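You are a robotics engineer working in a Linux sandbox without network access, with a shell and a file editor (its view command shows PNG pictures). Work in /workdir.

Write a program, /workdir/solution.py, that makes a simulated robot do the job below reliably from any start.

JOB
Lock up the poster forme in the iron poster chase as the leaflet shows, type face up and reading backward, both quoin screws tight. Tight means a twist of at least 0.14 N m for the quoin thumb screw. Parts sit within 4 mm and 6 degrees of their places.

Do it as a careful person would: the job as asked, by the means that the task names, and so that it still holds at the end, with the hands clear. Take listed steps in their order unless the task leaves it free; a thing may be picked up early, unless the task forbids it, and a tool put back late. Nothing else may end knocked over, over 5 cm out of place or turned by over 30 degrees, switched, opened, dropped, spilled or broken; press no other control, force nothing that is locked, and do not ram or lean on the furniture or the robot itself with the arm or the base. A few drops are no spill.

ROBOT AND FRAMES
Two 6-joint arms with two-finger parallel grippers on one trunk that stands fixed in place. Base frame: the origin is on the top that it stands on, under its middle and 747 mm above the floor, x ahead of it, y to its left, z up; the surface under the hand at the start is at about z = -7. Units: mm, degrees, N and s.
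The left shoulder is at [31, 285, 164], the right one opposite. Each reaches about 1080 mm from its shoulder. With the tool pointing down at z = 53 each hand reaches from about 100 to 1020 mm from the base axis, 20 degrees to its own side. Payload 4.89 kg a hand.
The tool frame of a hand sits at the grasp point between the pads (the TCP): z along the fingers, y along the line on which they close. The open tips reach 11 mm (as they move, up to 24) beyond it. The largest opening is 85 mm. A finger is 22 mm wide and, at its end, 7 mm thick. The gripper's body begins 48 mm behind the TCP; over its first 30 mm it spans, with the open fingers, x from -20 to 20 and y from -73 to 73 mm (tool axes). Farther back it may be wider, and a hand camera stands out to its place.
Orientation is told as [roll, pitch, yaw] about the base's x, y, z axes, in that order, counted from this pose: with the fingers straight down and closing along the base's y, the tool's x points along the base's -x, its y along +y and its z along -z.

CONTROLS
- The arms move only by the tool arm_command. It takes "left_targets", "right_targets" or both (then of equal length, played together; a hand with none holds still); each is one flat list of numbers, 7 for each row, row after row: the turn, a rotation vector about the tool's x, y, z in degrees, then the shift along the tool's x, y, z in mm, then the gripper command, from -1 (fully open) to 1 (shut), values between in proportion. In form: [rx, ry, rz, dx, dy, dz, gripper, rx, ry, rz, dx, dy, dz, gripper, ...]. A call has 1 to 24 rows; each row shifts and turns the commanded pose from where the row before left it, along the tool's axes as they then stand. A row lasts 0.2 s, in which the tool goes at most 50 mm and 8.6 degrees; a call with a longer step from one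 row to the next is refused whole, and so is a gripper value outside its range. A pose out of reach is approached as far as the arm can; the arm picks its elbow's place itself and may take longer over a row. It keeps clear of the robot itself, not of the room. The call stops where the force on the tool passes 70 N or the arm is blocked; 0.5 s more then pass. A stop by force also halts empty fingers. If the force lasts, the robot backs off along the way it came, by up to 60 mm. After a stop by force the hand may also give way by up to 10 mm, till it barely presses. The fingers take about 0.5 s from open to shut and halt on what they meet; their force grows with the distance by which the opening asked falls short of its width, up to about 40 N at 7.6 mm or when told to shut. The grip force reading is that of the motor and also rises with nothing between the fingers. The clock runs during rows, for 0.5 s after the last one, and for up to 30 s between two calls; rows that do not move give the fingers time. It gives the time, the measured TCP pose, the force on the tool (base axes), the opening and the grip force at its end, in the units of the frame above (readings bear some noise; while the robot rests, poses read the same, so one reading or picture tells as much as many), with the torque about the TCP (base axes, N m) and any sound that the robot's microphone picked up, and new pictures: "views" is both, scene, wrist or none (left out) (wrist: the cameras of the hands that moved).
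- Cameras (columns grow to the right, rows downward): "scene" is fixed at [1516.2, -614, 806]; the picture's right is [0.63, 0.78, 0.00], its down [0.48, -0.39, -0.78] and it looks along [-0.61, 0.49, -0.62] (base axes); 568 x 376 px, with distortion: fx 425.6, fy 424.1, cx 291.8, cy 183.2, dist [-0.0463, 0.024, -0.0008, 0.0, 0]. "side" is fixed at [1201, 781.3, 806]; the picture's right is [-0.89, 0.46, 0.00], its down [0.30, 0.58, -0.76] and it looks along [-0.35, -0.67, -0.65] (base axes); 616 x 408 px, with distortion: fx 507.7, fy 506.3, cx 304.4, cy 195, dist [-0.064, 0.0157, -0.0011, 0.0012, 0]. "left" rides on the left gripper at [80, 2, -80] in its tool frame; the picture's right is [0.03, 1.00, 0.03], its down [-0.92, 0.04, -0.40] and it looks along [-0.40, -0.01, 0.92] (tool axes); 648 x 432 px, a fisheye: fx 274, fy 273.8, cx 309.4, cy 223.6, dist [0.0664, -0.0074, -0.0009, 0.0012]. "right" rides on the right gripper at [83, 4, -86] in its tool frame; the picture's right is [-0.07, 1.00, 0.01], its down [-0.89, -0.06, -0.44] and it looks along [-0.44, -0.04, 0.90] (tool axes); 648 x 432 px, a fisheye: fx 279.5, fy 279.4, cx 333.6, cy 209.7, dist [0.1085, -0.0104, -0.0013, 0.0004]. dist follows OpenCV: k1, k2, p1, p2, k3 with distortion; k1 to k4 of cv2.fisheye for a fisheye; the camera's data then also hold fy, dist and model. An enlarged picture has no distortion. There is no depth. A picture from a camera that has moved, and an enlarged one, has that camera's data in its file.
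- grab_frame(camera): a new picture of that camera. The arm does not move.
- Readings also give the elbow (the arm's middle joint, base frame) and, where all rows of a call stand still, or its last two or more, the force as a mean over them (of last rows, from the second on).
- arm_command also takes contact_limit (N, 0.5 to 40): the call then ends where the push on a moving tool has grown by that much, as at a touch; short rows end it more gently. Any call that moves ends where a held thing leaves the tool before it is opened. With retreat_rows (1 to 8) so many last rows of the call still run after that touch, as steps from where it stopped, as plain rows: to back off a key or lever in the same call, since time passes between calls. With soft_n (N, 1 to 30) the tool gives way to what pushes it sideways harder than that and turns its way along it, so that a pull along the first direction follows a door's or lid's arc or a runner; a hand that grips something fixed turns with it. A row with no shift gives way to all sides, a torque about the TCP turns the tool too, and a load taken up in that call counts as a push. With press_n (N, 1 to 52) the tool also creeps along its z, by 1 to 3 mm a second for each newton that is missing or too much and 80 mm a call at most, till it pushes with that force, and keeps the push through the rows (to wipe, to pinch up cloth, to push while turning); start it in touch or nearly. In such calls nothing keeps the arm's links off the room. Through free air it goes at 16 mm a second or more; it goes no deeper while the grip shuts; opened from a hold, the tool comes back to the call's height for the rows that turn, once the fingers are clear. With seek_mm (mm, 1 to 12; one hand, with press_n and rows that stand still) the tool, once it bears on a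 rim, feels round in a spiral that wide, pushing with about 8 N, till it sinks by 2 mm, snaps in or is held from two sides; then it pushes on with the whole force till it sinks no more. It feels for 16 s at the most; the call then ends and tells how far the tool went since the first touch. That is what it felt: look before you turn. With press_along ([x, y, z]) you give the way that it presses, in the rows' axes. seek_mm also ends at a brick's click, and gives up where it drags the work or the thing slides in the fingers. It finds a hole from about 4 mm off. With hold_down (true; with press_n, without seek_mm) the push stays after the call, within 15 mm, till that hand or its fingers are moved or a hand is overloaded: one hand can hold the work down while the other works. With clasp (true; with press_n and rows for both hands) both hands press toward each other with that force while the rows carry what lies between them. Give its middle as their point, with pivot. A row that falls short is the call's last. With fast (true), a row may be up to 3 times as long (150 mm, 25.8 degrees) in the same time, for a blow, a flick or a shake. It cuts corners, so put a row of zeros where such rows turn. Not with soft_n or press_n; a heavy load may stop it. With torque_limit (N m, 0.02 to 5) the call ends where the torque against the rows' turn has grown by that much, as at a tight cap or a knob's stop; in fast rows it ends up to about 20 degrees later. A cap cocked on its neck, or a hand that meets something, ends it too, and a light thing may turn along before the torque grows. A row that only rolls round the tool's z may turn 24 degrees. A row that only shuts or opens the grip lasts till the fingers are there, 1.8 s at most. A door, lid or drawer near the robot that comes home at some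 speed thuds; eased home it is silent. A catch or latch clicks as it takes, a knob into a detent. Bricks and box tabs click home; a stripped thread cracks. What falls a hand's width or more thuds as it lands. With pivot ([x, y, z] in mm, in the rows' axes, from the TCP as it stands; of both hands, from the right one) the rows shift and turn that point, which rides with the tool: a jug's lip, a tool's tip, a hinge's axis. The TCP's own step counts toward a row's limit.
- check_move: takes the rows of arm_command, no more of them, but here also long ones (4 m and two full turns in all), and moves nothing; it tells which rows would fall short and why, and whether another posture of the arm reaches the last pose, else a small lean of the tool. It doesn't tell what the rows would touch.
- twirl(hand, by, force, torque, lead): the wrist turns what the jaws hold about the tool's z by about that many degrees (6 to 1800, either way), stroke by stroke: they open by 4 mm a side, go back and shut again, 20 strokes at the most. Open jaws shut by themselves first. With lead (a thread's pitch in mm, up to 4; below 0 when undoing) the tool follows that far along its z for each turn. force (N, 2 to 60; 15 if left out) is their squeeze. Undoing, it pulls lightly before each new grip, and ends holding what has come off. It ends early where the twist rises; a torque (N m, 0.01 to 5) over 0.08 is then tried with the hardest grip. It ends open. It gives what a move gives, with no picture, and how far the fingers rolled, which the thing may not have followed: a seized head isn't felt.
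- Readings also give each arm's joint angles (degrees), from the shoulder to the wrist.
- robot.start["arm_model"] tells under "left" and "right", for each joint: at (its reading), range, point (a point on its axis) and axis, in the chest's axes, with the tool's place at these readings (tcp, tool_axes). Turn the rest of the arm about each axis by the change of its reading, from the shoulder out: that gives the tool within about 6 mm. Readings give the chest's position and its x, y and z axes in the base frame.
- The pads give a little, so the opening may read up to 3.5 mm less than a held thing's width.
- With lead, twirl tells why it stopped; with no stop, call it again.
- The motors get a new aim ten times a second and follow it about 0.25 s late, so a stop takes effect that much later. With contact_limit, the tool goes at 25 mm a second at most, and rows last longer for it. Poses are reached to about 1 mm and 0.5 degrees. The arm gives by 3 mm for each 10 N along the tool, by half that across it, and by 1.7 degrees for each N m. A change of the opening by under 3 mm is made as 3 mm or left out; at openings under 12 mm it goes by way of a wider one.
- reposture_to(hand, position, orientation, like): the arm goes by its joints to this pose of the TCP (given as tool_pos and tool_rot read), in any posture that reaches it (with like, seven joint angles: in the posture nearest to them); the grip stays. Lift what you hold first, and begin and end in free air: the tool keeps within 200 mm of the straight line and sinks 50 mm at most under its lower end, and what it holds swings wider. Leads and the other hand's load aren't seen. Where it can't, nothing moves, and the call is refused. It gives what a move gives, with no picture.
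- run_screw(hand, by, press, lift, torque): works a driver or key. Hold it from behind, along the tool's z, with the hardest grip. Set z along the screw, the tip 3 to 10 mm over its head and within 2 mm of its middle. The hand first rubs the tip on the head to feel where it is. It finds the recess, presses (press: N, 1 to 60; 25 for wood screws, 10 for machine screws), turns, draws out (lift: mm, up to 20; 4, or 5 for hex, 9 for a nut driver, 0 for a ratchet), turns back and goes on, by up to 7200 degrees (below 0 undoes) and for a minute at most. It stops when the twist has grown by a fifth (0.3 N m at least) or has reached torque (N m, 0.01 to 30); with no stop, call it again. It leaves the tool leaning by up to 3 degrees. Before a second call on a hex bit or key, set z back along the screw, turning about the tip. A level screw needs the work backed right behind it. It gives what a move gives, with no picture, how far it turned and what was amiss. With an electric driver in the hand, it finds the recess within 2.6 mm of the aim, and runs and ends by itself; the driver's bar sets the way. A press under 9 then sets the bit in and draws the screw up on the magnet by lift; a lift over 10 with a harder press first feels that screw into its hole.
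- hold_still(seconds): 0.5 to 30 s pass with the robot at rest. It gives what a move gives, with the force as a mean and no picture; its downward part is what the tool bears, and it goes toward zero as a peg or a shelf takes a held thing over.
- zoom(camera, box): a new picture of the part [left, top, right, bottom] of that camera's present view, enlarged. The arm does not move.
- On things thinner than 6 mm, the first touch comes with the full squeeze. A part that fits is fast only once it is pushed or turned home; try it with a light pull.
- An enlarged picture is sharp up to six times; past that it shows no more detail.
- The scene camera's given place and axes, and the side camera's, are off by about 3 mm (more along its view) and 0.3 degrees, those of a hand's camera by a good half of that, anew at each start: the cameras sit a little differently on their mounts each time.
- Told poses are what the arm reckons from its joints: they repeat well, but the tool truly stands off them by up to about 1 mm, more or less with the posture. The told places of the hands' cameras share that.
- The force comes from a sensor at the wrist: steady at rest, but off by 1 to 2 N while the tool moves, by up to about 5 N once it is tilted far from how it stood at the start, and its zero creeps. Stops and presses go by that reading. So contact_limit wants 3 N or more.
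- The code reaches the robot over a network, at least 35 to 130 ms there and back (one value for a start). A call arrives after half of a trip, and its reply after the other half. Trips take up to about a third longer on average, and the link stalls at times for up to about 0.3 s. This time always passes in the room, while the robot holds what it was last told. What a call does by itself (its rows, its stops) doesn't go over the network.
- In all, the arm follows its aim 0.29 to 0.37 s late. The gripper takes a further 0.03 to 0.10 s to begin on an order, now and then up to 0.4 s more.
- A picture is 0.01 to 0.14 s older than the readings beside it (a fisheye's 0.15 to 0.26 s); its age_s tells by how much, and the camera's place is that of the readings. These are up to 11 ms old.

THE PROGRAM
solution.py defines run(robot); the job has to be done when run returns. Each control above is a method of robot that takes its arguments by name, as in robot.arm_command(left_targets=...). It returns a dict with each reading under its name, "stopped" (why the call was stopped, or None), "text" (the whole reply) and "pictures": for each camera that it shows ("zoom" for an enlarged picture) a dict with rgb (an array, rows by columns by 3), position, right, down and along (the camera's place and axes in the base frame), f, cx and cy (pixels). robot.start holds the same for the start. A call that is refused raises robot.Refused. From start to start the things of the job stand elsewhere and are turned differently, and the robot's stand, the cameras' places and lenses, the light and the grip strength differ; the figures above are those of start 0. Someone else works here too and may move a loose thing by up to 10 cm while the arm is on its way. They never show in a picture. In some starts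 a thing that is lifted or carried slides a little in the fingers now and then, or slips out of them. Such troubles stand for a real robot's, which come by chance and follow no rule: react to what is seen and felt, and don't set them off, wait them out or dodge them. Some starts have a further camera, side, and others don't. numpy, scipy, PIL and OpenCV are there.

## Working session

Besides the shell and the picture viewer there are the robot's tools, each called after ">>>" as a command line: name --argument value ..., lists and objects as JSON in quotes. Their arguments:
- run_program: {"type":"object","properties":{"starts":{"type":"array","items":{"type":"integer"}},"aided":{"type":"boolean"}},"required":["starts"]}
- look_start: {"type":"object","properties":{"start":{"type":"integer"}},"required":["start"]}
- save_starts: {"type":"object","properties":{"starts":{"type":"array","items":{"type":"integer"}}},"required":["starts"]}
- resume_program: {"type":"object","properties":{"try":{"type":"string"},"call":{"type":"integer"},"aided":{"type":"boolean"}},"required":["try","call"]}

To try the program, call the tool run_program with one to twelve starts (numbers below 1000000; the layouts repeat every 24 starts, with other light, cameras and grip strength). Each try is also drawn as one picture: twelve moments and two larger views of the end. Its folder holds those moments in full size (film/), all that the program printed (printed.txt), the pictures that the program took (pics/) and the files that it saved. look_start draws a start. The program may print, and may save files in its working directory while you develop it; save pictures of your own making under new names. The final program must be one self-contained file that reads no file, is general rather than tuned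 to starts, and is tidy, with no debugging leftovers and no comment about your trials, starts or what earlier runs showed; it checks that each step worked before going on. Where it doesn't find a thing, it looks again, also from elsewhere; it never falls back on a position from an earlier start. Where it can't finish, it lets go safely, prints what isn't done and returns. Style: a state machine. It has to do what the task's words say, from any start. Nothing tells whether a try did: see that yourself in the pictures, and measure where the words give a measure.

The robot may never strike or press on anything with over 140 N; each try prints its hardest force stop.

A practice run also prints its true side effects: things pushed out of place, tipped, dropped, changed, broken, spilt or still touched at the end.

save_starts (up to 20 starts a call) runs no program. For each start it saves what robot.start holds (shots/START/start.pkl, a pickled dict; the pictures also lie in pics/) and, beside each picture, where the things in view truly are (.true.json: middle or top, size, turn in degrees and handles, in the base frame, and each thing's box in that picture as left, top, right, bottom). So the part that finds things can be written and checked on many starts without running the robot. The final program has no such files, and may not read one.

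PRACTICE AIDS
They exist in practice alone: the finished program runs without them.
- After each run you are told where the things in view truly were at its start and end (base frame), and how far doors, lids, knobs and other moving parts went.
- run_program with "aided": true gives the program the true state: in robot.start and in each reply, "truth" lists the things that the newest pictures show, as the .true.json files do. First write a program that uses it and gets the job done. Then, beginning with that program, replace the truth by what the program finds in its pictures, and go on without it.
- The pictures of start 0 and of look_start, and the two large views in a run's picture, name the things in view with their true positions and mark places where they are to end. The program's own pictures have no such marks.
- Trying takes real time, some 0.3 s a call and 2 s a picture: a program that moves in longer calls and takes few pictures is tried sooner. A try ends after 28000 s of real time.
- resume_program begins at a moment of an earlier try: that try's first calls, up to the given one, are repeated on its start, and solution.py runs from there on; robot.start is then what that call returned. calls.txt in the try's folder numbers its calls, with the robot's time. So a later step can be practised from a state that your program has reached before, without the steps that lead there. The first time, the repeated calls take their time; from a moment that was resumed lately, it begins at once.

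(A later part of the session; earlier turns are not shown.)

```bash
cd /workdir && cat src/10_geometry.py src/20_models.py src/36_parts.py
```

```text
import itertools
from collections import Counter
from contextlib import suppress
from dataclasses import dataclass, replace
from enum import Enum, auto
from functools import cached_property
from operator import itemgetter

import cv2
import numpy as np
from scipy.sparse.csgraph import dijkstra
from scipy.spatial import cKDTree
from scipy.spatial.distance import cdist
from scipy.spatial.transform import Rotation

# ----------------------------------------------------------------------------
# Frames and boxes. A pose is a 4 x 4 matrix; units are mm and degrees.
# ----------------------------------------------------------------------------
X, Y, Z = np.eye(3)
inverse = np.linalg.inv
first, last = itemgetter(0), itemgetter(-1)


def norm(vectors):
    return np.linalg.norm(vectors, axis=-1)


def unit(vectors):
    return vectors / (norm(vectors)[..., None] + 1e-12)


def wrap(angle, period=360.0):
    return (angle + period / 2) % period - period / 2


def shift(vector):
    pose = np.eye(4)
    pose[:3, 3] = vector
    return pose


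def turn(vector):
    pose = np.eye(4)
    pose[:3, :3] = cv2.Rodrigues(np.radians(np.asarray(vector, float)))[0]
    return pose


def flat(x, y, z, yaw=0.0):
    return shift([x, y, z]) @ turn(Z * yaw)


def flats(x, y, z, yaw):
    """Many level poses at once."""
    x, y, z, cos, sin, zero = np.broadcast_arrays(x, y, z, np.cos(np.radians(yaw)), np.sin(np.radians(yaw)), 0)
    entries = [cos, -sin, zero, x, sin, cos, zero, y, zero, zero, zero + 1, z, zero, zero, zero, zero + 1]
    return np.stack(entries, -1).reshape(*x.shape, 4, 4)


def carry(pose, points):
    return np.asarray(points, float) @ pose[:3, :3].T + pose[:3, 3]


def heading(vector):
    return np.degrees(np.arctan2(vector[..., 1], vector[..., 0]))


def toward(yaw):
    return turn(Z * yaw)[:3, 0]


def turn_between(one, other):
    """The rotation vector from one pose to another, in the first one's axes."""
    return Rotation.from_matrix(one[:3, :3].T @ other[:3, :3]).as_rotvec(degrees=True)


def lattice(*axes):
    return np.stack(np.meshgrid(*axes, indexing="ij"), -1)


@dataclass
class Box:
    pose: np.ndarray
    half: np.ndarray

    @staticmethod
    def between(low, high):
        low, high = np.array(low, float), np.array(high, float)
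        return Box(shift((low + high) / 2), np.abs(high - low) / 2)

    @staticmethod
    def standing(length, width, bottom, top):
        return Box.between([-length / 2, -width / 2, bottom], [length / 2, width / 2, top])

    def at(self, pose):
        return Box(pose @ self.pose, self.half)

    def grown(self, margin):
        return Box(self.pose, self.half + margin)

    def distance(self, points):
        """Signed distance of points from the box."""
        over = np.abs((points - self.pose[:3, 3]) @ self.pose[:3, :3]) - self.half
        return norm(np.maximum(over, 0)) + np.minimum(over.max(-1), 0)

    def meets(self, other):
        if other.distance(self.pose[:3, 3]) > norm(self.half):
            return False
        return bool(other.distance(self.points(5)).min() < 0)

    def hides(self, eye, points):
        """Which points are out of sight of the eye behind the box."""
        local = inverse(self.pose)
        start = carry(local, points)
        ray = carry(local, eye) - start + 1e-9
        one, other = (-self.half + 0.05 - start) / ray, (self.half - 0.05 - start) / ray
        enter, leave = np.minimum(one, other).max(-1), np.maximum(one, other).min(-1)
        return (enter < leave) & (leave > 0) & (enter < 1)

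    def points(self, spacing):
        axes = [np.linspace(-h, h, int(np.ceil(2 * h / spacing)) + 1) for h in self.half]
        return carry(self.pose, lattice(*axes).reshape(-1, 3))

    def edges(self):
        corners = self.points(3 * self.half.max())
        return [(corners[i], corners[i | bit]) for bit in (1, 2, 4) for i in range(8) if not i & bit]

# ----------------------------------------------------------------------------
# Shapes of the things, at their nominal size; z = 0 is where they stand
# ----------------------------------------------------------------------------
class Shape:
    """Solid boxes, and points along the edges that show in a picture.

    The last edges may have `sides`: directions from which alone they show.
    """

    def __init__(self, solids, edges, sides=()):
        self.solids, self.edges = solids, np.array(edges, float)
        self.sides = np.vstack([np.zeros((len(edges) - len(sides), 3)), np.reshape(sides, (-1, 3))])
        weights = np.minimum(norm(self.edges[:, 1] - self.edges[:, 0]), 50)
        ends = np.cumsum(weights)
        along = (np.arange(300) + 0.5) * ends[-1] / 300
        which = np.searchsorted(ends, along)
        spans = self.edges[which, 1] - self.edges[which, 0]
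        self.tangents, self.facings = unit(spans), self.sides[which]
        self.points = self.edges[which, 1] - spans * ((ends[which] - along) / weights[which])[:, None]
        self.hull = Box.between(self.edges.min((0, 1)), self.edges.max((0, 1)))
        self.size = 2 * self.hull.half

    def scaled(self, scale):
        solids = [Box(shift((scale - 1) * box.pose[:3, 3]) @ box.pose, scale * box.half) for box in self.solids]
        return Shape(solids, scale * self.edges, self.sides)

    def at(self, pose):
        return Shape([box.at(pose) for box in self.solids], carry(pose, self.edges), self.sides @ pose[:3, :3].T)

    def upper_half(self):
        return Shape(self.solids, self.edges[self.edges[..., 2].min(1) > self.hull.pose[2, 3] - 1])


def loop(corners):
    return list(zip(corners, np.roll(corners, -1, 0)))


def rectangle(length, width, z, y=0.0):
    return loop(np.array([[-1, -1, 0], [1, -1, 0], [1, 1, 0], [-1, 1, 0]]) * [length / 2, width / 2, 0] + [0, y, z])


def circle(radius, z):
    return loop([radius * toward(angle) + z * Z for angle in range(0, 360, 10)])


def drum(radius, bottom, top):
    return [Box.standing(1.88 * radius, 0.6 * radius, bottom, top).at(turn(Z * yaw)) for yaw in range(0, 180, 36)]


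def boxy(*boxes, solids=(), edges=()):
    return Shape([*boxes, *solids], [*(edge for box in boxes for edge in box.edges()), *edges])


BODY, SHOULDER, TYPE_HIGH = 50.0, 20.0, 23.3
WIDTHS = dict(T=29.1, N=33.2, I=16.8, R=31.0, P=30.0, E=33.5, L=32.0, A=39.0, S=35.6)
GLYPHS = dict(
    T=[[-12.5, 23, -12.5, 14.2, -5.7, 14.2, -5.7, -23, 5.7, -23, 5.7, 14.2, 12.5, 14.2, 12.5, 23]],
    N=[[-14.6, 23, -14.6, -23, -3.1, -23, 2.9, -0.2, 2.9, -23, 14.6, -23, 14.6, 23, 2.4, 23, -3.1, 1.2, -3.1, 23]],
    I=[[-6.4, 23, -6.4, -23, 6.4, -23, 6.4, 23]],
    R=[[13.5, 23, -6.1, 23, -10.1, 21.6, -12.5, 18.5, -13.5, 13.5, -13.4, 6.3, -11.7, 2.8, -8.6, 1.1, -11.6, -0.5,
        -12.8, -3.7, -12.8, -23, -1.9, -23, -1.9, -3.2, -0.2, -2, 2.3, -2, 2.3, -23, 13.5, -23],
       [2.3, 14.6, -1.5, 14.6, -2.7, 13.3, -2.6, 7.7, -1.3, 6.2, 2.3, 6]],
    P=[[13, 23, -2.4, 23, -7.1, 22.1, -10.7, 19.2, -12.9, 13.9, -13, 5.3, -11, -1.5, -6.3, -4.6, 2.5, -5, 2.5, -23,
        13, -23], [2.5, 14.7, -1, 14.4, -2.4, 12, -2.4, 6.4, -1.1, 3.9, 2.5, 3.4]],
    E=[[14.8, 23, -13.9, 23, -13.9, 14.2, 0.2, 14.2, 0.2, 5.2, -13.3, 5.2, -13.3, -3.5, 0.2, -3.5, 0.2, -14.1,
        -14.8, -14.1, -14.8, -23, 14.8, -23]],
    L=[[14, 23, 0.1, 23, 0.1, -15.2, -14, -15.2, -14, -23, 14, -23]],
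    A=[[11.1, 23, -11.3, 23, -17.5, -23, -5.1, -23, -4.1, -15.6, 3.8, -15.6, 4.7, -23, 17.5, -23],
       [0, 17.6, 2.9, -8.2, -3.1, -8.2]],
    S=[[0.4, 23.2, -8.2, 21.9, -12.7, 18.9, -14.9, 14.4, -15.4, 9.7, -2.3, 9.7, -2.3, 14, 0.4, 15.1, 3.7, 13.4,
        2.5, 9.9, -8.6, 2.3, -13.2, -1.3, -15.8, -6.4, -15.6, -13.7, -12.8, -19.3, -7.6, -22.3, -0.1, -23.1,
        8, -21.9, 12.6, -19.4, 15.4, -14.6, 15.8, -5.7, 3.1, -5.7, 2.9, -13.4, 0.2, -15, -3.1, -13.6, -2.8, -8.4,
        -0.5, -5.3, 9.6, 1.7, 13.5, 4.9, 15.7, 9.9, 15.4, 15.2, 12.5, 19.8, 7.6, 22.3]])
LOW, BOSS_RADIUS, BOSS_TOP = 16.0, 7.5, 24.0
HEAD_RADIUS, STEM, SCREW_TOP, FREE_DEPTH, PITCH = 12.4, 13.5, 27.0, 6.9, 1.0
INSIDE, WALL, PLATE, PLATE_THICKNESS = np.array([179.6, 169.3]), 18.0, np.array([249.2, 234.8]), 12.0
CARD_WIDTH, CARD_DEPTH, CARD_SLANT, CARD_LEAN = 420.0, 194.0, 303.5, 30.2


def letter(name):
    """A letter's body, with the outline of its relief: the foot of its near walls and the top of its far ones."""
    body, edges, sides = Box.standing(WIDTHS[name], BODY, 0, SHOULDER), [], []
    for index, flat_list in enumerate(GLYPHS[name]):
        outline = np.reshape(flat_list, (-1, 2)).astype(np.float32)
        sense = np.sign(cv2.contourArea(outline, oriented=True)) * (-1 if index else 1)
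        for z, side in ((SHOULDER, sense), (TYPE_HIGH, -sense)):
            for one, other in loop(np.insert(outline, 2, z, 1)):
                edges.append((one, other))
                sides.append(side * np.cross(other - one, Z))
    return Shape([body], [*body.edges(), *edges], sides)


def chase():
    """The chase, from the middle of its bed: x to the leaflet's right, y to the head."""
    (a, b), outside = INSIDE / 2, INSIDE + 2 * WALL
    walls = [Box.between([side * a, -b - WALL, 0], [side * (a + WALL), b + WALL, LOW]) for side in (-1, 1)]
    walls += [Box.between([-a, side * b, 0], [a, side * (b + WALL), LOW]) for side in (-1, 1)]
    edges = [*rectangle(*(INSIDE + 0.1), 1.3), *rectangle(*(INSIDE + 0.7), LOW), *rectangle(*(outside - 0.5), LOW),
             *rectangle(*PLATE, 0)]
    return Shape([*walls, Box.standing(*PLATE, -PLATE_THICKNESS, 0)], edges)


def card():
    """A standing card, from the middle of its lower edge; it leans toward x."""
    face = Box.standing(0.5, CARD_WIDTH, 0, CARD_SLANT).at(shift(3.5 * Z) @ turn(Y * CARD_LEAN))
    foot = Box.standing(CARD_DEPTH, CARD_WIDTH, 0, 3.5).at(shift(X * CARD_DEPTH / 2))
    struts = [Box.between([-40, y - 4, 0], [0, y + 4, 200]).at(shift(X * CARD_DEPTH) @ turn(Y * -24))
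              for y in (-126, 126)]
    edges = loop(face.points(1e3)[[0, 1, 3, 2]]) + loop(foot.points(1e3)[[3, 7, 5, 1]])[:3]
    return Shape([face, foot, *struts], edges)


SHAPES = {
    **{name: letter(name) for name in GLYPHS},
    "beech stick": boxy(Box.standing(141.2, 17, 0, LOW)),
    "side stick": boxy(Box.standing(167.3, 16, 0, LOW)),
    "rule": boxy(Box.standing(141.2, 12, 0, SHOULDER), edges=rectangle(141.2, 4, TYPE_HIGH)[1::2]),
    "quoin": boxy(Box.standing(140, 20, 0, LOW), solids=drum(BOSS_RADIUS, LOW, BOSS_TOP),
                  edges=circle(BOSS_RADIUS, BOSS_TOP) + circle(3.35, BOSS_TOP)),
    "screw": Shape([*drum(HEAD_RADIUS, STEM, SCREW_TOP), Box.standing(4, 4, 0, STEM)],
                   circle(HEAD_RADIUS, SCREW_TOP) + circle(HEAD_RADIUS, STEM) + circle(3, 0)
                   + [([x, 0, STEM], [x, 0, SCREW_TOP]) for x in (-HEAD_RADIUS, HEAD_RADIUS)]
                   + [([x, 0, 0], [x, 0, STEM]) for x in (-3, 3)]),
    "block": boxy(Box.standing(93.5, 35.6, 0, 21)),
}
CHASE, CARD = chase(), card()

# The turns that lay a thing on each face on which it can rest, upright first
FACES = {
    **{name: [0 * X, 90 * Y, -90 * Y, 180 * Y, 90 * X, -90 * X] for name in GLYPHS},
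    "beech stick": [0 * X], "side stick": [0 * X], "rule": [0 * X, 90 * X], "quoin": [0 * X, 90 * X],
    "screw": [0 * X, 55 * X, 90 * X, 180 * X], "block": [0 * X, 90 * X],
}
# The least and the most redness and yellowness of each material
TINTS = {
    "black ink": [(-0.2, -0.2), (0.22, 0.2)], "red ink": [(0.25, -0.2), (2, 0.3)], "wood": [(-0.1, 0.12), (0.5, 1)],
    "beech stick": [(-0.08, 0.03), (0.2, 0.28)], "side stick": [(0.3, -0.2), (2, 0.3)],
    "rule": [(-0.1, 0.17), (0.5, 2)], "quoin": [(-0.4, -0.4), (0.1, 0.06)],
    "screw": [(-0.05, 0.12), (0.6, 2)], "block": [(-0.08, 0.05), (0.3, 0.5)],
}


# ----------------------------------------------------------------------------
# Finding the loose parts
# ----------------------------------------------------------------------------
BELIEVABLE = 0.55


@dataclass(eq=False)
class Part:
    kind: str
    shape: Shape
    pose: np.ndarray = None
    place: np.ndarray = None
    last_seen: np.ndarray = None
    lead: float = 0.0   # how much better it has looked this way round than the other
    home: bool = False  # pushed until it bore, or screwed tight

    @property
    def name(self):
        return f"letter {self.kind}" if self.kind in GLYPHS else self.kind

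    @property
    def hull(self):
        return self.shape.hull.at(self.pose)

    @property
    def middle(self):
        return self.hull.pose[:3, 3]

    @property
    def rest(self):
        return max(self.rests(), key=lambda rest: rest[2, :3] @ self.pose[2, :3])

    def forget(self):
        self.last_seen, self.pose, self.home = self.middle, None, False

    def near_place(self, distance, angle):
        if self.pose is None or self.pose[2, 2] < 0.99:
            return False
        period = 360 if self.kind in GLYPHS and self.kind != "I" else 180
        askew = abs(wrap(heading(self.pose[:, 0]) - heading(self.place[:, 0]), period))
        x, y, z = (self.pose - self.place)[:3, 3]
        return np.hypot(x, y) < distance and z < 3 and (askew < angle or self.kind == "screw")

    def boxes(self, pose=None):
        """The room that it takes up at a pose, or where it lies."""
        boxes = [self.shape.hull]
        if self.kind == "quoin":
            boss = 2 * BOSS_RADIUS * self.shape.size[2] / BOSS_TOP
            boxes = [self.shape.solids[0], Box.standing(boss, boss, 0, self.shape.size[2])]
        return [box.at(self.pose if pose is None else pose) for box in boxes]

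    def rests(self):
        """Its poses when it lies on each of its faces, over the origin."""
        rests = []
        for face in FACES[self.kind]:
            middle = carry(turn(face), self.shape.hull.pose[:3, 3])
            rests.append(shift([*-middle[:2], -carry(turn(face), self.shape.edges)[..., 2].min()]) @ turn(face))
        return rests


def inked(part, points):
    """Which points of a letter, in its own frame, lie on its printing face."""
    scale = part.shape.size[1] / BODY
    outlines = [scale * np.reshape(flat_list, (-1, 2)) for flat_list in GLYPHS[part.kind]]
    return np.array([sum(cv2.pointPolygonTest(np.float32(outline), (x, y), False) > 0 for outline in outlines) == 1
                     for x, y, _ in points.tolist()])


def colour_doubt(views, part, pose):
    """How badly the colours on top of a part at this pose suit it; 0 if they suit it well."""
    face_up = part.kind in GLYPHS and pose[2, 2] > 0.8
    box = part.shape.hull if face_up else part.shape.solids[0]
    points = box.grown(np.where(np.abs(pose[2, :3]) > 0.7, 0, -1.5)).points(2.5)
    points = points[points @ np.rint(pose[2, :3]) > (points @ np.rint(pose[2, :3])).max() - 0.1]
    ink, placed, doubts = inked(part, points) if face_up else None, carry(pose, points), []
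    for view in views:
        seen = view.sees(placed)
        if seen.mean() > 0.6:
            colours = view.colours(view.project(placed[seen]))
            tints = -np.diff(colours, axis=1) / (colours.mean(1, keepdims=True) + 20)
            material, doubt = part.kind if part.kind in TINTS else "wood", 0.0
            if face_up:
                material = "red ink" if part.kind in "SALE" else "black ink"
                likeness = -unit(tints[:, 1] - tints[:, 1].mean()) @ unit(ink[seen] - ink[seen].mean())
                tints, doubt = tints[ink[seen]], 0.5 * max(0, 0.75 - likeness) * (part.kind != "I")
            tint = np.median(tints, 0)
            doubts.append(doubt + 2 * np.abs(tint - np.clip(tint, *TINTS[material])).sum())
    return min(doubts, default=0.2)


def weigh(views, part, rest, stand, play=3.0, screens=()):
    """Fit a part that rests near a level pose; returns its score and its pose."""
    shape = part.shape.at(rest)
    swing = np.degrees(play / norm(shape.hull.half[:2]))
    for share in (1, 0.35):
        spans = dict(x=share * play, y=share * play, rz=share * swing)
        if part.kind == "screw" and abs(rest[2, 2]) > 0.9:
            del spans["rz"]
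        stand, _, support = fit(views, shape, stand, spans, screens)
    return support - colour_doubt(views, part, stand @ rest), stand @ rest


def sightings(chart, part, z, count, toppled, allowed=True):
    """Scored poses at which the part may lie, the best first."""
    found = []
    for rest in part.rests()[:None if toppled else 1]:
        for stand in chart.search(part.shape.at(rest).upper_half(), z, count, allowed=allowed):
            for spin in (0, 180) if part.kind in GLYPHS or rest[2, 2] < 0.9 else (0,):
                score, pose = weigh(chart.views, part, rest, stand @ turn(Z * spin), 3 * chart.step)
                found.append((score - 0.06 * (rest[2, 2] < 0.9), pose))
    return sorted(found, key=lambda one: -one[0])


def identify(chart, parts, z, taken, toppled, within=True):
    """Give poses to as many of the parts as the chart shows outside the boxes that are taken."""
    taken = list(taken)
    for _ in range(4):
        missing = {part.kind: part for part in parts if part.pose is None}
        allowed = chart.outside(taken) & within
        offers = [(score, kind, pose) for kind, part in missing.items()
                  for score, pose in sightings(chart, part, z, 4, kind in toppled, allowed) if score > BELIEVABLE]
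        before = len(taken)
        for _, kind, pose in sorted(offers, key=lambda offer: -offer[0]):
            part = next((part for part in parts if part.kind == kind and part.pose is None), None)
            if part and not any(part.shape.hull.grown(-4).at(pose).meets(box) for box in taken):
                part.pose = pose
                taken.append(part.hull)
        if len(taken) == before:
            break
```

```bash
cd /workdir && cat src/30_views.py src/32_search.py src/34_fixtures.py
```

```text
# ----------------------------------------------------------------------------
# Pictures, and fitting the edges of a shape to them
# ----------------------------------------------------------------------------
class View:
    """A picture with its camera; `screens` are boxes that stand in the way."""

    def __init__(self, picture, screens=()):
        self.picture = picture
        self.rgb = picture["rgb"].astype(np.float32)
        self.size = np.array(self.rgb.shape[1::-1])
        self.told = np.eye(4)
        self.told[:3] = np.column_stack([picture[key] for key in ("right", "down", "along", "position")])
        self.pose = self.told
        self.arm, self.tool = None, None
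        self.screens = list(screens)

    @property
    def eye(self):
        return self.pose[:3, 3]

    def project(self, points):
        lens = self.picture
        x, y, z = np.moveaxis((points - self.eye) @ self.pose[:3, :3], -1, 0)
        if lens.get("model") == "fisheye":
            radius = np.hypot(x, y) + 1e-9
            angle = np.arctan2(radius, z)
            stretch = angle * np.polyval([*lens["dist"][3::-1], 1], angle ** 2) / radius
            x, y = x * stretch, y * stretch
        else:
            x, y = x / np.maximum(z, 1e-3), y / np.maximum(z, 1e-3)
            if "dist" in lens:
                k1, k2, p1, p2 = lens["dist"][:4]
                square = np.minimum(x * x + y * y, 2)
                stretch = 1 + k1 * square + k2 * square ** 2
                x, y = (x * stretch + 2 * p1 * x * y + p2 * (square + 2 * x * x),
                        y * stretch + 2 * p2 * x * y + p1 * (square + 2 * y * y))
        return np.stack([lens["cx"] + lens["f"] * x, lens["cy"] + lens.get("fy", lens["f"]) * y], -1)

    def frames(self, points, border=3):
        pixels = self.project(points)
        return ((pixels > border) & (pixels < self.size - 1 - border)).all(-1)

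    def sees(self, points, screens=()):
        seen = self.frames(points)
        for box in (*self.screens, *screens):
            seen &= ~box.hides(self.eye, points)
        return seen

    def colours(self, pixels):
        grid = np.clip(pixels, -1e4, 1e4).astype(np.float32).reshape(len(pixels), -1, 2)
        found = cv2.remap(self.rgb, grid, None, cv2.INTER_LINEAR, borderMode=cv2.BORDER_REPLICATE)
        return found.reshape(*pixels.shape[:-1], 3)


def edge_profiles(view, pixels, normals, reach):
    """How much of a sharp edge there is at each half pixel along each normal, from 0 to 1."""
    steps = np.arange(-2 * reach - 2, 2 * reach + 3) / 2
    lines = pixels[:, None] + normals[:, None] * steps[:, None]
    along = normals[:, None, ::-1] * [1, -1]
    colour = np.log(sum(view.colours(lines + k * along) for k in (-1, 0, 1)) / 3 + 40)
    change = colour[:, 4:] - colour[:, :-4]
    strength = norm(change - 0.8 * cv2.blur(change, (21, 1)))
    peak = cv2.dilate(strength, np.ones((1, 5), np.uint8)) + 1e-6
    return (strength / peak) ** 2 * peak ** 2 / (peak ** 2 + 0.08 ** 2) * (strength < 1.3 * norm(change))


def align(views, trace, tangents, spans, spreads=(), coarse=1.0):
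    """Find the numbers for which the points `trace(numbers)` lie on the edges of the views.

    The first numbers are searched within their `spans`; further ones are only
    refined, from `coarse` pixels off, and held back by their `spreads`.
    Returns the numbers and each point's support.
    """
    scales = np.array([*spans, *spreads], float)
    numbers = np.zeros(len(scales))

    def pixels_at(values):
        return [view.project(points) for view, points in zip(views, trace(values))]

    pixels = pixels_at(numbers)
    normals = [unit(view.project(points + 0.1 * along) - here)[:, ::-1] * [1, -1]
               for view, points, along, here in zip(views, trace(numbers), tangents, pixels)]
    slopes = np.column_stack([
        ((np.vstack(pixels_at(step)) - np.vstack(pixels)) * np.vstack(normals)).sum(1) / step.sum()
        for step in np.diag(scales / 100)])
    travel = np.abs(slopes[:, :len(spans)]) * spans
    reach = int(min(travel.sum(1).max(), 90) + 6 + 2 * coarse)
    profiles = np.vstack([edge_profiles(view, here, normal, reach)
                          for view, here, normal in zip(views, pixels, normals) if len(here)])
    offsets = np.arange(-2 * reach, 2 * reach + 1) / 2

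    def read(table, moved):
        columns = np.clip(np.rint(2 * (moved + reach)), 0, 4 * reach).astype(np.int32)
        return table.ravel()[columns + np.arange(len(table), dtype=np.int32) * table.shape[1]]

    if len(spans):
        counts = np.clip(np.ceil(travel.max(0) / 1.5), 1, 10).astype(int)
        coarse = max(coarse, 0.5 * (travel.max(0) / counts).max())
        trials = lattice(*[np.linspace(-s, s, 2 * n + 1) for s, n in zip(spans, counts)])
        trials = trials.reshape(-1, len(spans)).astype(np.float32)
        widened = cv2.dilate(profiles, np.ones((1, 2 * int(1.5 * coarse) + 1), np.uint8))
        widened = cv2.GaussianBlur(widened, (0, 1), coarse)
        some = slice(None, None, max(1, len(profiles) // 150))
        moved = trials @ slopes[some, :len(spans)].T.astype(np.float32)
        numbers[:len(spans)] = trials[read(widened[some], moved).sum(1).argmax()]
    for blur in np.geomspace(coarse, 0.7, 14):
        pull = profiles * np.exp(-0.5 * ((offsets - (slopes @ numbers)[:, None]) / blur) ** 2)
        mass = pull.sum(1) + 1e-9
        weighted = slopes.T * (mass / (mass + 1))
        numbers = np.linalg.solve(weighted @ slopes + np.diag(1 / scales ** 2), weighted @ (pull @ offsets / mass))
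    return numbers, read(cv2.dilate(profiles, np.ones((1, 3), np.uint8)), slopes @ numbers)

def fit(views, shape, pose, spans, screens=()):
    """Move the shape onto its edges in the views.

    `spans` tells how far to search for each of x, y, z, rx, ry, rz (the
    shape's own axes) and scale. Returns the pose, the scale and the share of
    the edges in sight that the pictures bear out.
    """
    solids = [box.at(pose) for box in shape.solids]
    points, facings = carry(pose, shape.points), shape.facings @ pose[:3, :3].T
    seen = [view.sees(points, [*solids, *screens]) & ((facings * (view.eye - points)).sum(1) >= 0) for view in views]
    if np.sum(seen) < 30:
        return pose, 1.0, 0.0

    def placed(numbers):
        named = dict(zip(spans, numbers))
        x, y, z, rx, ry, rz, scale = (named.get(key, 0.0) for key in ("x", "y", "z", "rx", "ry", "rz", "scale"))
        return pose @ shift([x, y, z]) @ turn([rx, ry, rz]), 1 + scale

    def trace(numbers):
        moved, scale = placed(numbers)
        return [carry(moved, scale * shape.points[mask]) for mask in seen]

    tangents = [shape.tangents[mask] @ pose[:3, :3].T for mask in seen]
    numbers, support = align(views, trace, tangents, list(spans.values()))
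    return *placed(numbers), support.sum() / (len(support) + 10)


class Chart:
    """The edges that some views show in a patch of the room, as seen from above."""
    BINS = 12

    def __init__(self, views, low, high, step):
        self.views, self.low, self.step = views, np.array(low[:2], float), step
        self.cells = ((np.array(high[:2]) - self.low) // step).astype(int)
        self.levels = {}

    def points(self, z, split=1):
        grid = lattice(*[np.arange(split * count) / split for count in self.cells])
        return np.insert(self.low + self.step * grid, 2, z, -1)

    def blank(self, table, corners):
        cells = np.int32(np.rint((corners[:, :2] - self.low) / self.step))
        cv2.fillConvexPoly(table, cv2.convexHull(cells[:, ::-1]), 0)

    def outside(self, boxes):
        free = np.ones(self.cells, np.uint8)
        for box in boxes:
            self.blank(free, box.points(1e4))
        return free

    def edges(self, z):
        """For each direction, how clear an edge there is in each cell at this height, from 0 to 100."""
        if z not in self.levels:
            fine = self.points(z, 2)
            total, weight = np.full((self.BINS, *self.cells), 0.002, np.float32), np.full(self.cells, 0.01)
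            for view in self.views:
                seen = view.sees(fine[::2, ::2])
                if seen.any():
                    j, i, columns, rows = cv2.boundingRect(seen.astype(np.uint8))
                    image = view.colours(view.project(fine[2 * i:2 * (i + rows), 2 * j:2 * (j + columns)]))
                    total[:, i:i + rows, j:j + columns] += self.respond(image) * seen[i:i + rows, j:j + columns]
                    weight += seen
            self.levels[z] = (100 * total / weight).astype(np.int16)
        return self.levels[z]

    def respond(self, image):
        image = cv2.GaussianBlur(np.log(image + 40), (0, 0), 0.7)
        dx, dy = np.gradient(image, axis=(0, 1))
        xx, xy, yy = (np.einsum("ijk,ijk->ij", a, b) for a, b in ((dx, dx), (dx, dy), (dy, dy)))
        sharp = cv2.morphologyEx(np.sqrt(xx + yy), cv2.MORPH_TOPHAT, np.ones((7, 7), np.uint8))
        peak = cv2.dilate(sharp, np.ones((3, 3), np.uint8))
        clear = sharp * peak / (peak ** 2 + 0.03 ** 2)
        maps = []
        for cos, sin, _ in (toward(yaw).tolist() for yaw in np.arange(self.BINS) * 180 / self.BINS):
            share = (sin * sin * xx - 2 * sin * cos * xy + cos * cos * yy) / (xx + yy + 1e-9)
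            near = cv2.dilate(clear * cv2.pow(share, 8), np.ones((3, 3), np.uint8))[::2, ::2]
            maps.append(near - 0.7 * cv2.blur(near, (15, 15)))
        return np.array(maps)

    def search(self, shape, z, count, period=360, allowed=True):
        """The likeliest poses of a shape that stands at this height."""
        level = np.flatnonzero(np.abs(shape.tangents[:, 2]) < 0.75)[::3]
        points, directions = shape.points[level], heading(shape.tangents[level])
        rim = int(norm(points[:, :2]).max() / self.step) + 2
        heights = z + 4 * np.rint(points[:, 2] / 4)
        tables = {height: np.pad(self.edges(height), ((0, 0), (rim, rim), (rim, rim))) for height in set(heights)}
        best, yaws = np.zeros(self.cells, np.int16), np.zeros(self.cells, np.float32)
        for yaw in np.linspace(0, period, int(period * rim / 100) + 1, endpoint=False):
            cells = np.rint(carry(turn(Z * yaw), points)[:, :2] / self.step).astype(int) + rim
            bins = np.rint((directions + yaw) * self.BINS / 180).astype(int) % self.BINS
            score = np.zeros(self.cells, np.int16)
            for (i, j), height, which in zip(cells, heights, bins):
                score += tables[height][which, i:i + self.cells[0], j:j + self.cells[1]]
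            yaws[score > best] = yaw
            best = np.maximum(best, score)
        best *= allowed
        poses = []
        while len(poses) < count and best.any():
            i, j = np.unravel_index(best.argmax(), best.shape)
            poses.append(flat(*(self.low + self.step * np.array([i, j])), z, yaws[i, j]))
            self.blank(best, carry(poses[-1], np.clip(shape.hull.points(1e4), [-70, -15, 0], [70, 15, 0])))
            cv2.circle(best, (int(j), int(i)), 4, 0, -1)
        return poses


# ----------------------------------------------------------------------------
# Finding the chase and the standing cards
# ----------------------------------------------------------------------------
SCALES = np.arange(0.88, 1.13, 0.03)


def find_chase(view, low, high, z, step):
    """The pose, scale and support of the chase in one view; its label tells where the head is."""
    chart, tries = Chart([view], low, high, step), []
    for scale in SCALES:
        shape = CHASE.scaled(scale)
        for pose in chart.search(shape, z, 2, 180):
            pose, growth, support = fit([view], shape, pose, dict(x=1.7 * step, y=1.7 * step, rz=step, scale=0.02))
            tries.append((pose, scale * growth, support))
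    pose, scale, support = max(tries, key=last, default=(np.eye(4), 1.0, 0.0))
    label = scale * (Box.standing(40, 8, LOW, LOW).points(3) + Y * (INSIDE[1] + WALL) / 2)
    pose = max(pose, pose @ turn(Z * 180), key=lambda way: view.colours(view.project(carry(way, label))).mean())
    return pose, scale, support


def calibrate(views, pose, scale, offsets):
    """Fit the chase, at the height that was felt, and the hands' cameras to each other.

    Returns the pose, the scale and the support, and for each arm its camera's
    correction and how far its told poses lie off.
    """
    arms = list(dict.fromkeys(view.arm for view in views))
    lenses = {view.arm: shift(carry(inverse(view.tool), view.eye)) for view in views}
    pose, growth, _ = fit(views, CHASE.scaled(scale), pose, dict(x=6, y=6, rz=1, scale=0.05))
    state = pose, scale * growth, {arm: (np.eye(4), offsets[arm]) for arm in arms}

    def changed(numbers):
        hands = {arm: (lenses[arm] @ shift(own[:3]) @ turn(own[3:6]) @ inverse(lenses[arm]) @ state[2][arm][0],
                       state[2][arm][1] + [*own[6:], 0]) for arm, own in zip(arms, numbers[4:].reshape(-1, 8))}
        return state[0] @ flat(*numbers[:2], 0, numbers[2]), state[1] * (1 + numbers[3]), hands

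    def trace(numbers):
        moved, size, hands = changed(numbers)
        return [carry(view.tool @ inverse(view.tool @ hands[view.arm][0]) @ shift(hands[view.arm][1]) @ moved,
                      size * CHASE.points[mask]) for view, mask in zip(views, seen)]

    shape = CHASE.scaled(state[1]).at(pose)
    seen = [view.sees(shape.points, [box.grown(-0.5) for box in shape.solids]) for view in views]
    spreads = [5, 5, 1, 0.05] + [0.5, 0.5, 0.8, 0.1, 0.1, 0.1, 0.2, 0.2] * len(arms)
    for coarse in (6, 3, 1.5, 1):
        numbers, support = align(views, trace, [shape.tangents[mask] for mask in seen], [], spreads, coarse)
        state = changed(numbers)
    return state[0], state[1], support.mean(), state[2]


def find_cards(views, chase_pose, z):
    """The standing cards behind the chase's head, as placed shapes."""
    region = Box.between([-520, 80, -100], [520, 460, 100]).at(chase_pose)
    corners = region.grown(240).points(1e4)
    chart, cards = Chart(views, corners.min(0), corners.max(0), 8), []

    def refined(pose, scale, play):
        spans = dict(x=play, y=1.5 * play, rz=play / 6, scale=0.012)
        pose, growth, support = fit(views, CARD.scaled(scale), pose, spans, [one.solids[0] for one in cards])
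        return pose, scale * growth, support

    def judged(pose, scale):
        """The cameras disagree a little, so each view bears the card out by itself."""
        pose, scale, _ = refined(pose, scale, 3)
        screens, spans = [one.solids[0] for one in cards], dict(x=2, y=2, z=2, rz=0.3)
        return pose, scale, np.mean([fit([view], CARD.scaled(scale), pose, spans, screens)[2] for view in views])

    while len(cards) < 2:
        feet = [CHASE.solids[-1].at(chase_pose), *(one.solids[1] for one in cards)]
        feet = [foot.grown([-15, -15, 3]) for foot in feet]
        allowed = (region.distance(chart.points(z)) < 0) & chart.outside([foot.grown(30) for foot in feet])
        tries = [refined(pose, scale, 10) for scale in np.arange(0.9, 1.11, 0.025)
                 for pose in chart.search(CARD.scaled(scale), z, 6, allowed=allowed)
                 if not any(CARD.solids[1].grown([-25, -25, 0]).at(pose).meets(foot) for foot in feet)]
        tries = [judged(*refined(pose, scale, 4)[:2]) for pose, scale, _ in sorted(tries, key=last)[-10:]]
        pose, scale, support = max(tries, key=last, default=(None, None, 0.0))
        print('card',f(support,2),f(max([t[2] for t in tries if norm((t[0]-pose)[:3,3])>15],default=0),2))#D
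        if support < 0.5:
            break
        cards.append(CARD.scaled(scale).at(pose))
    return cards
```

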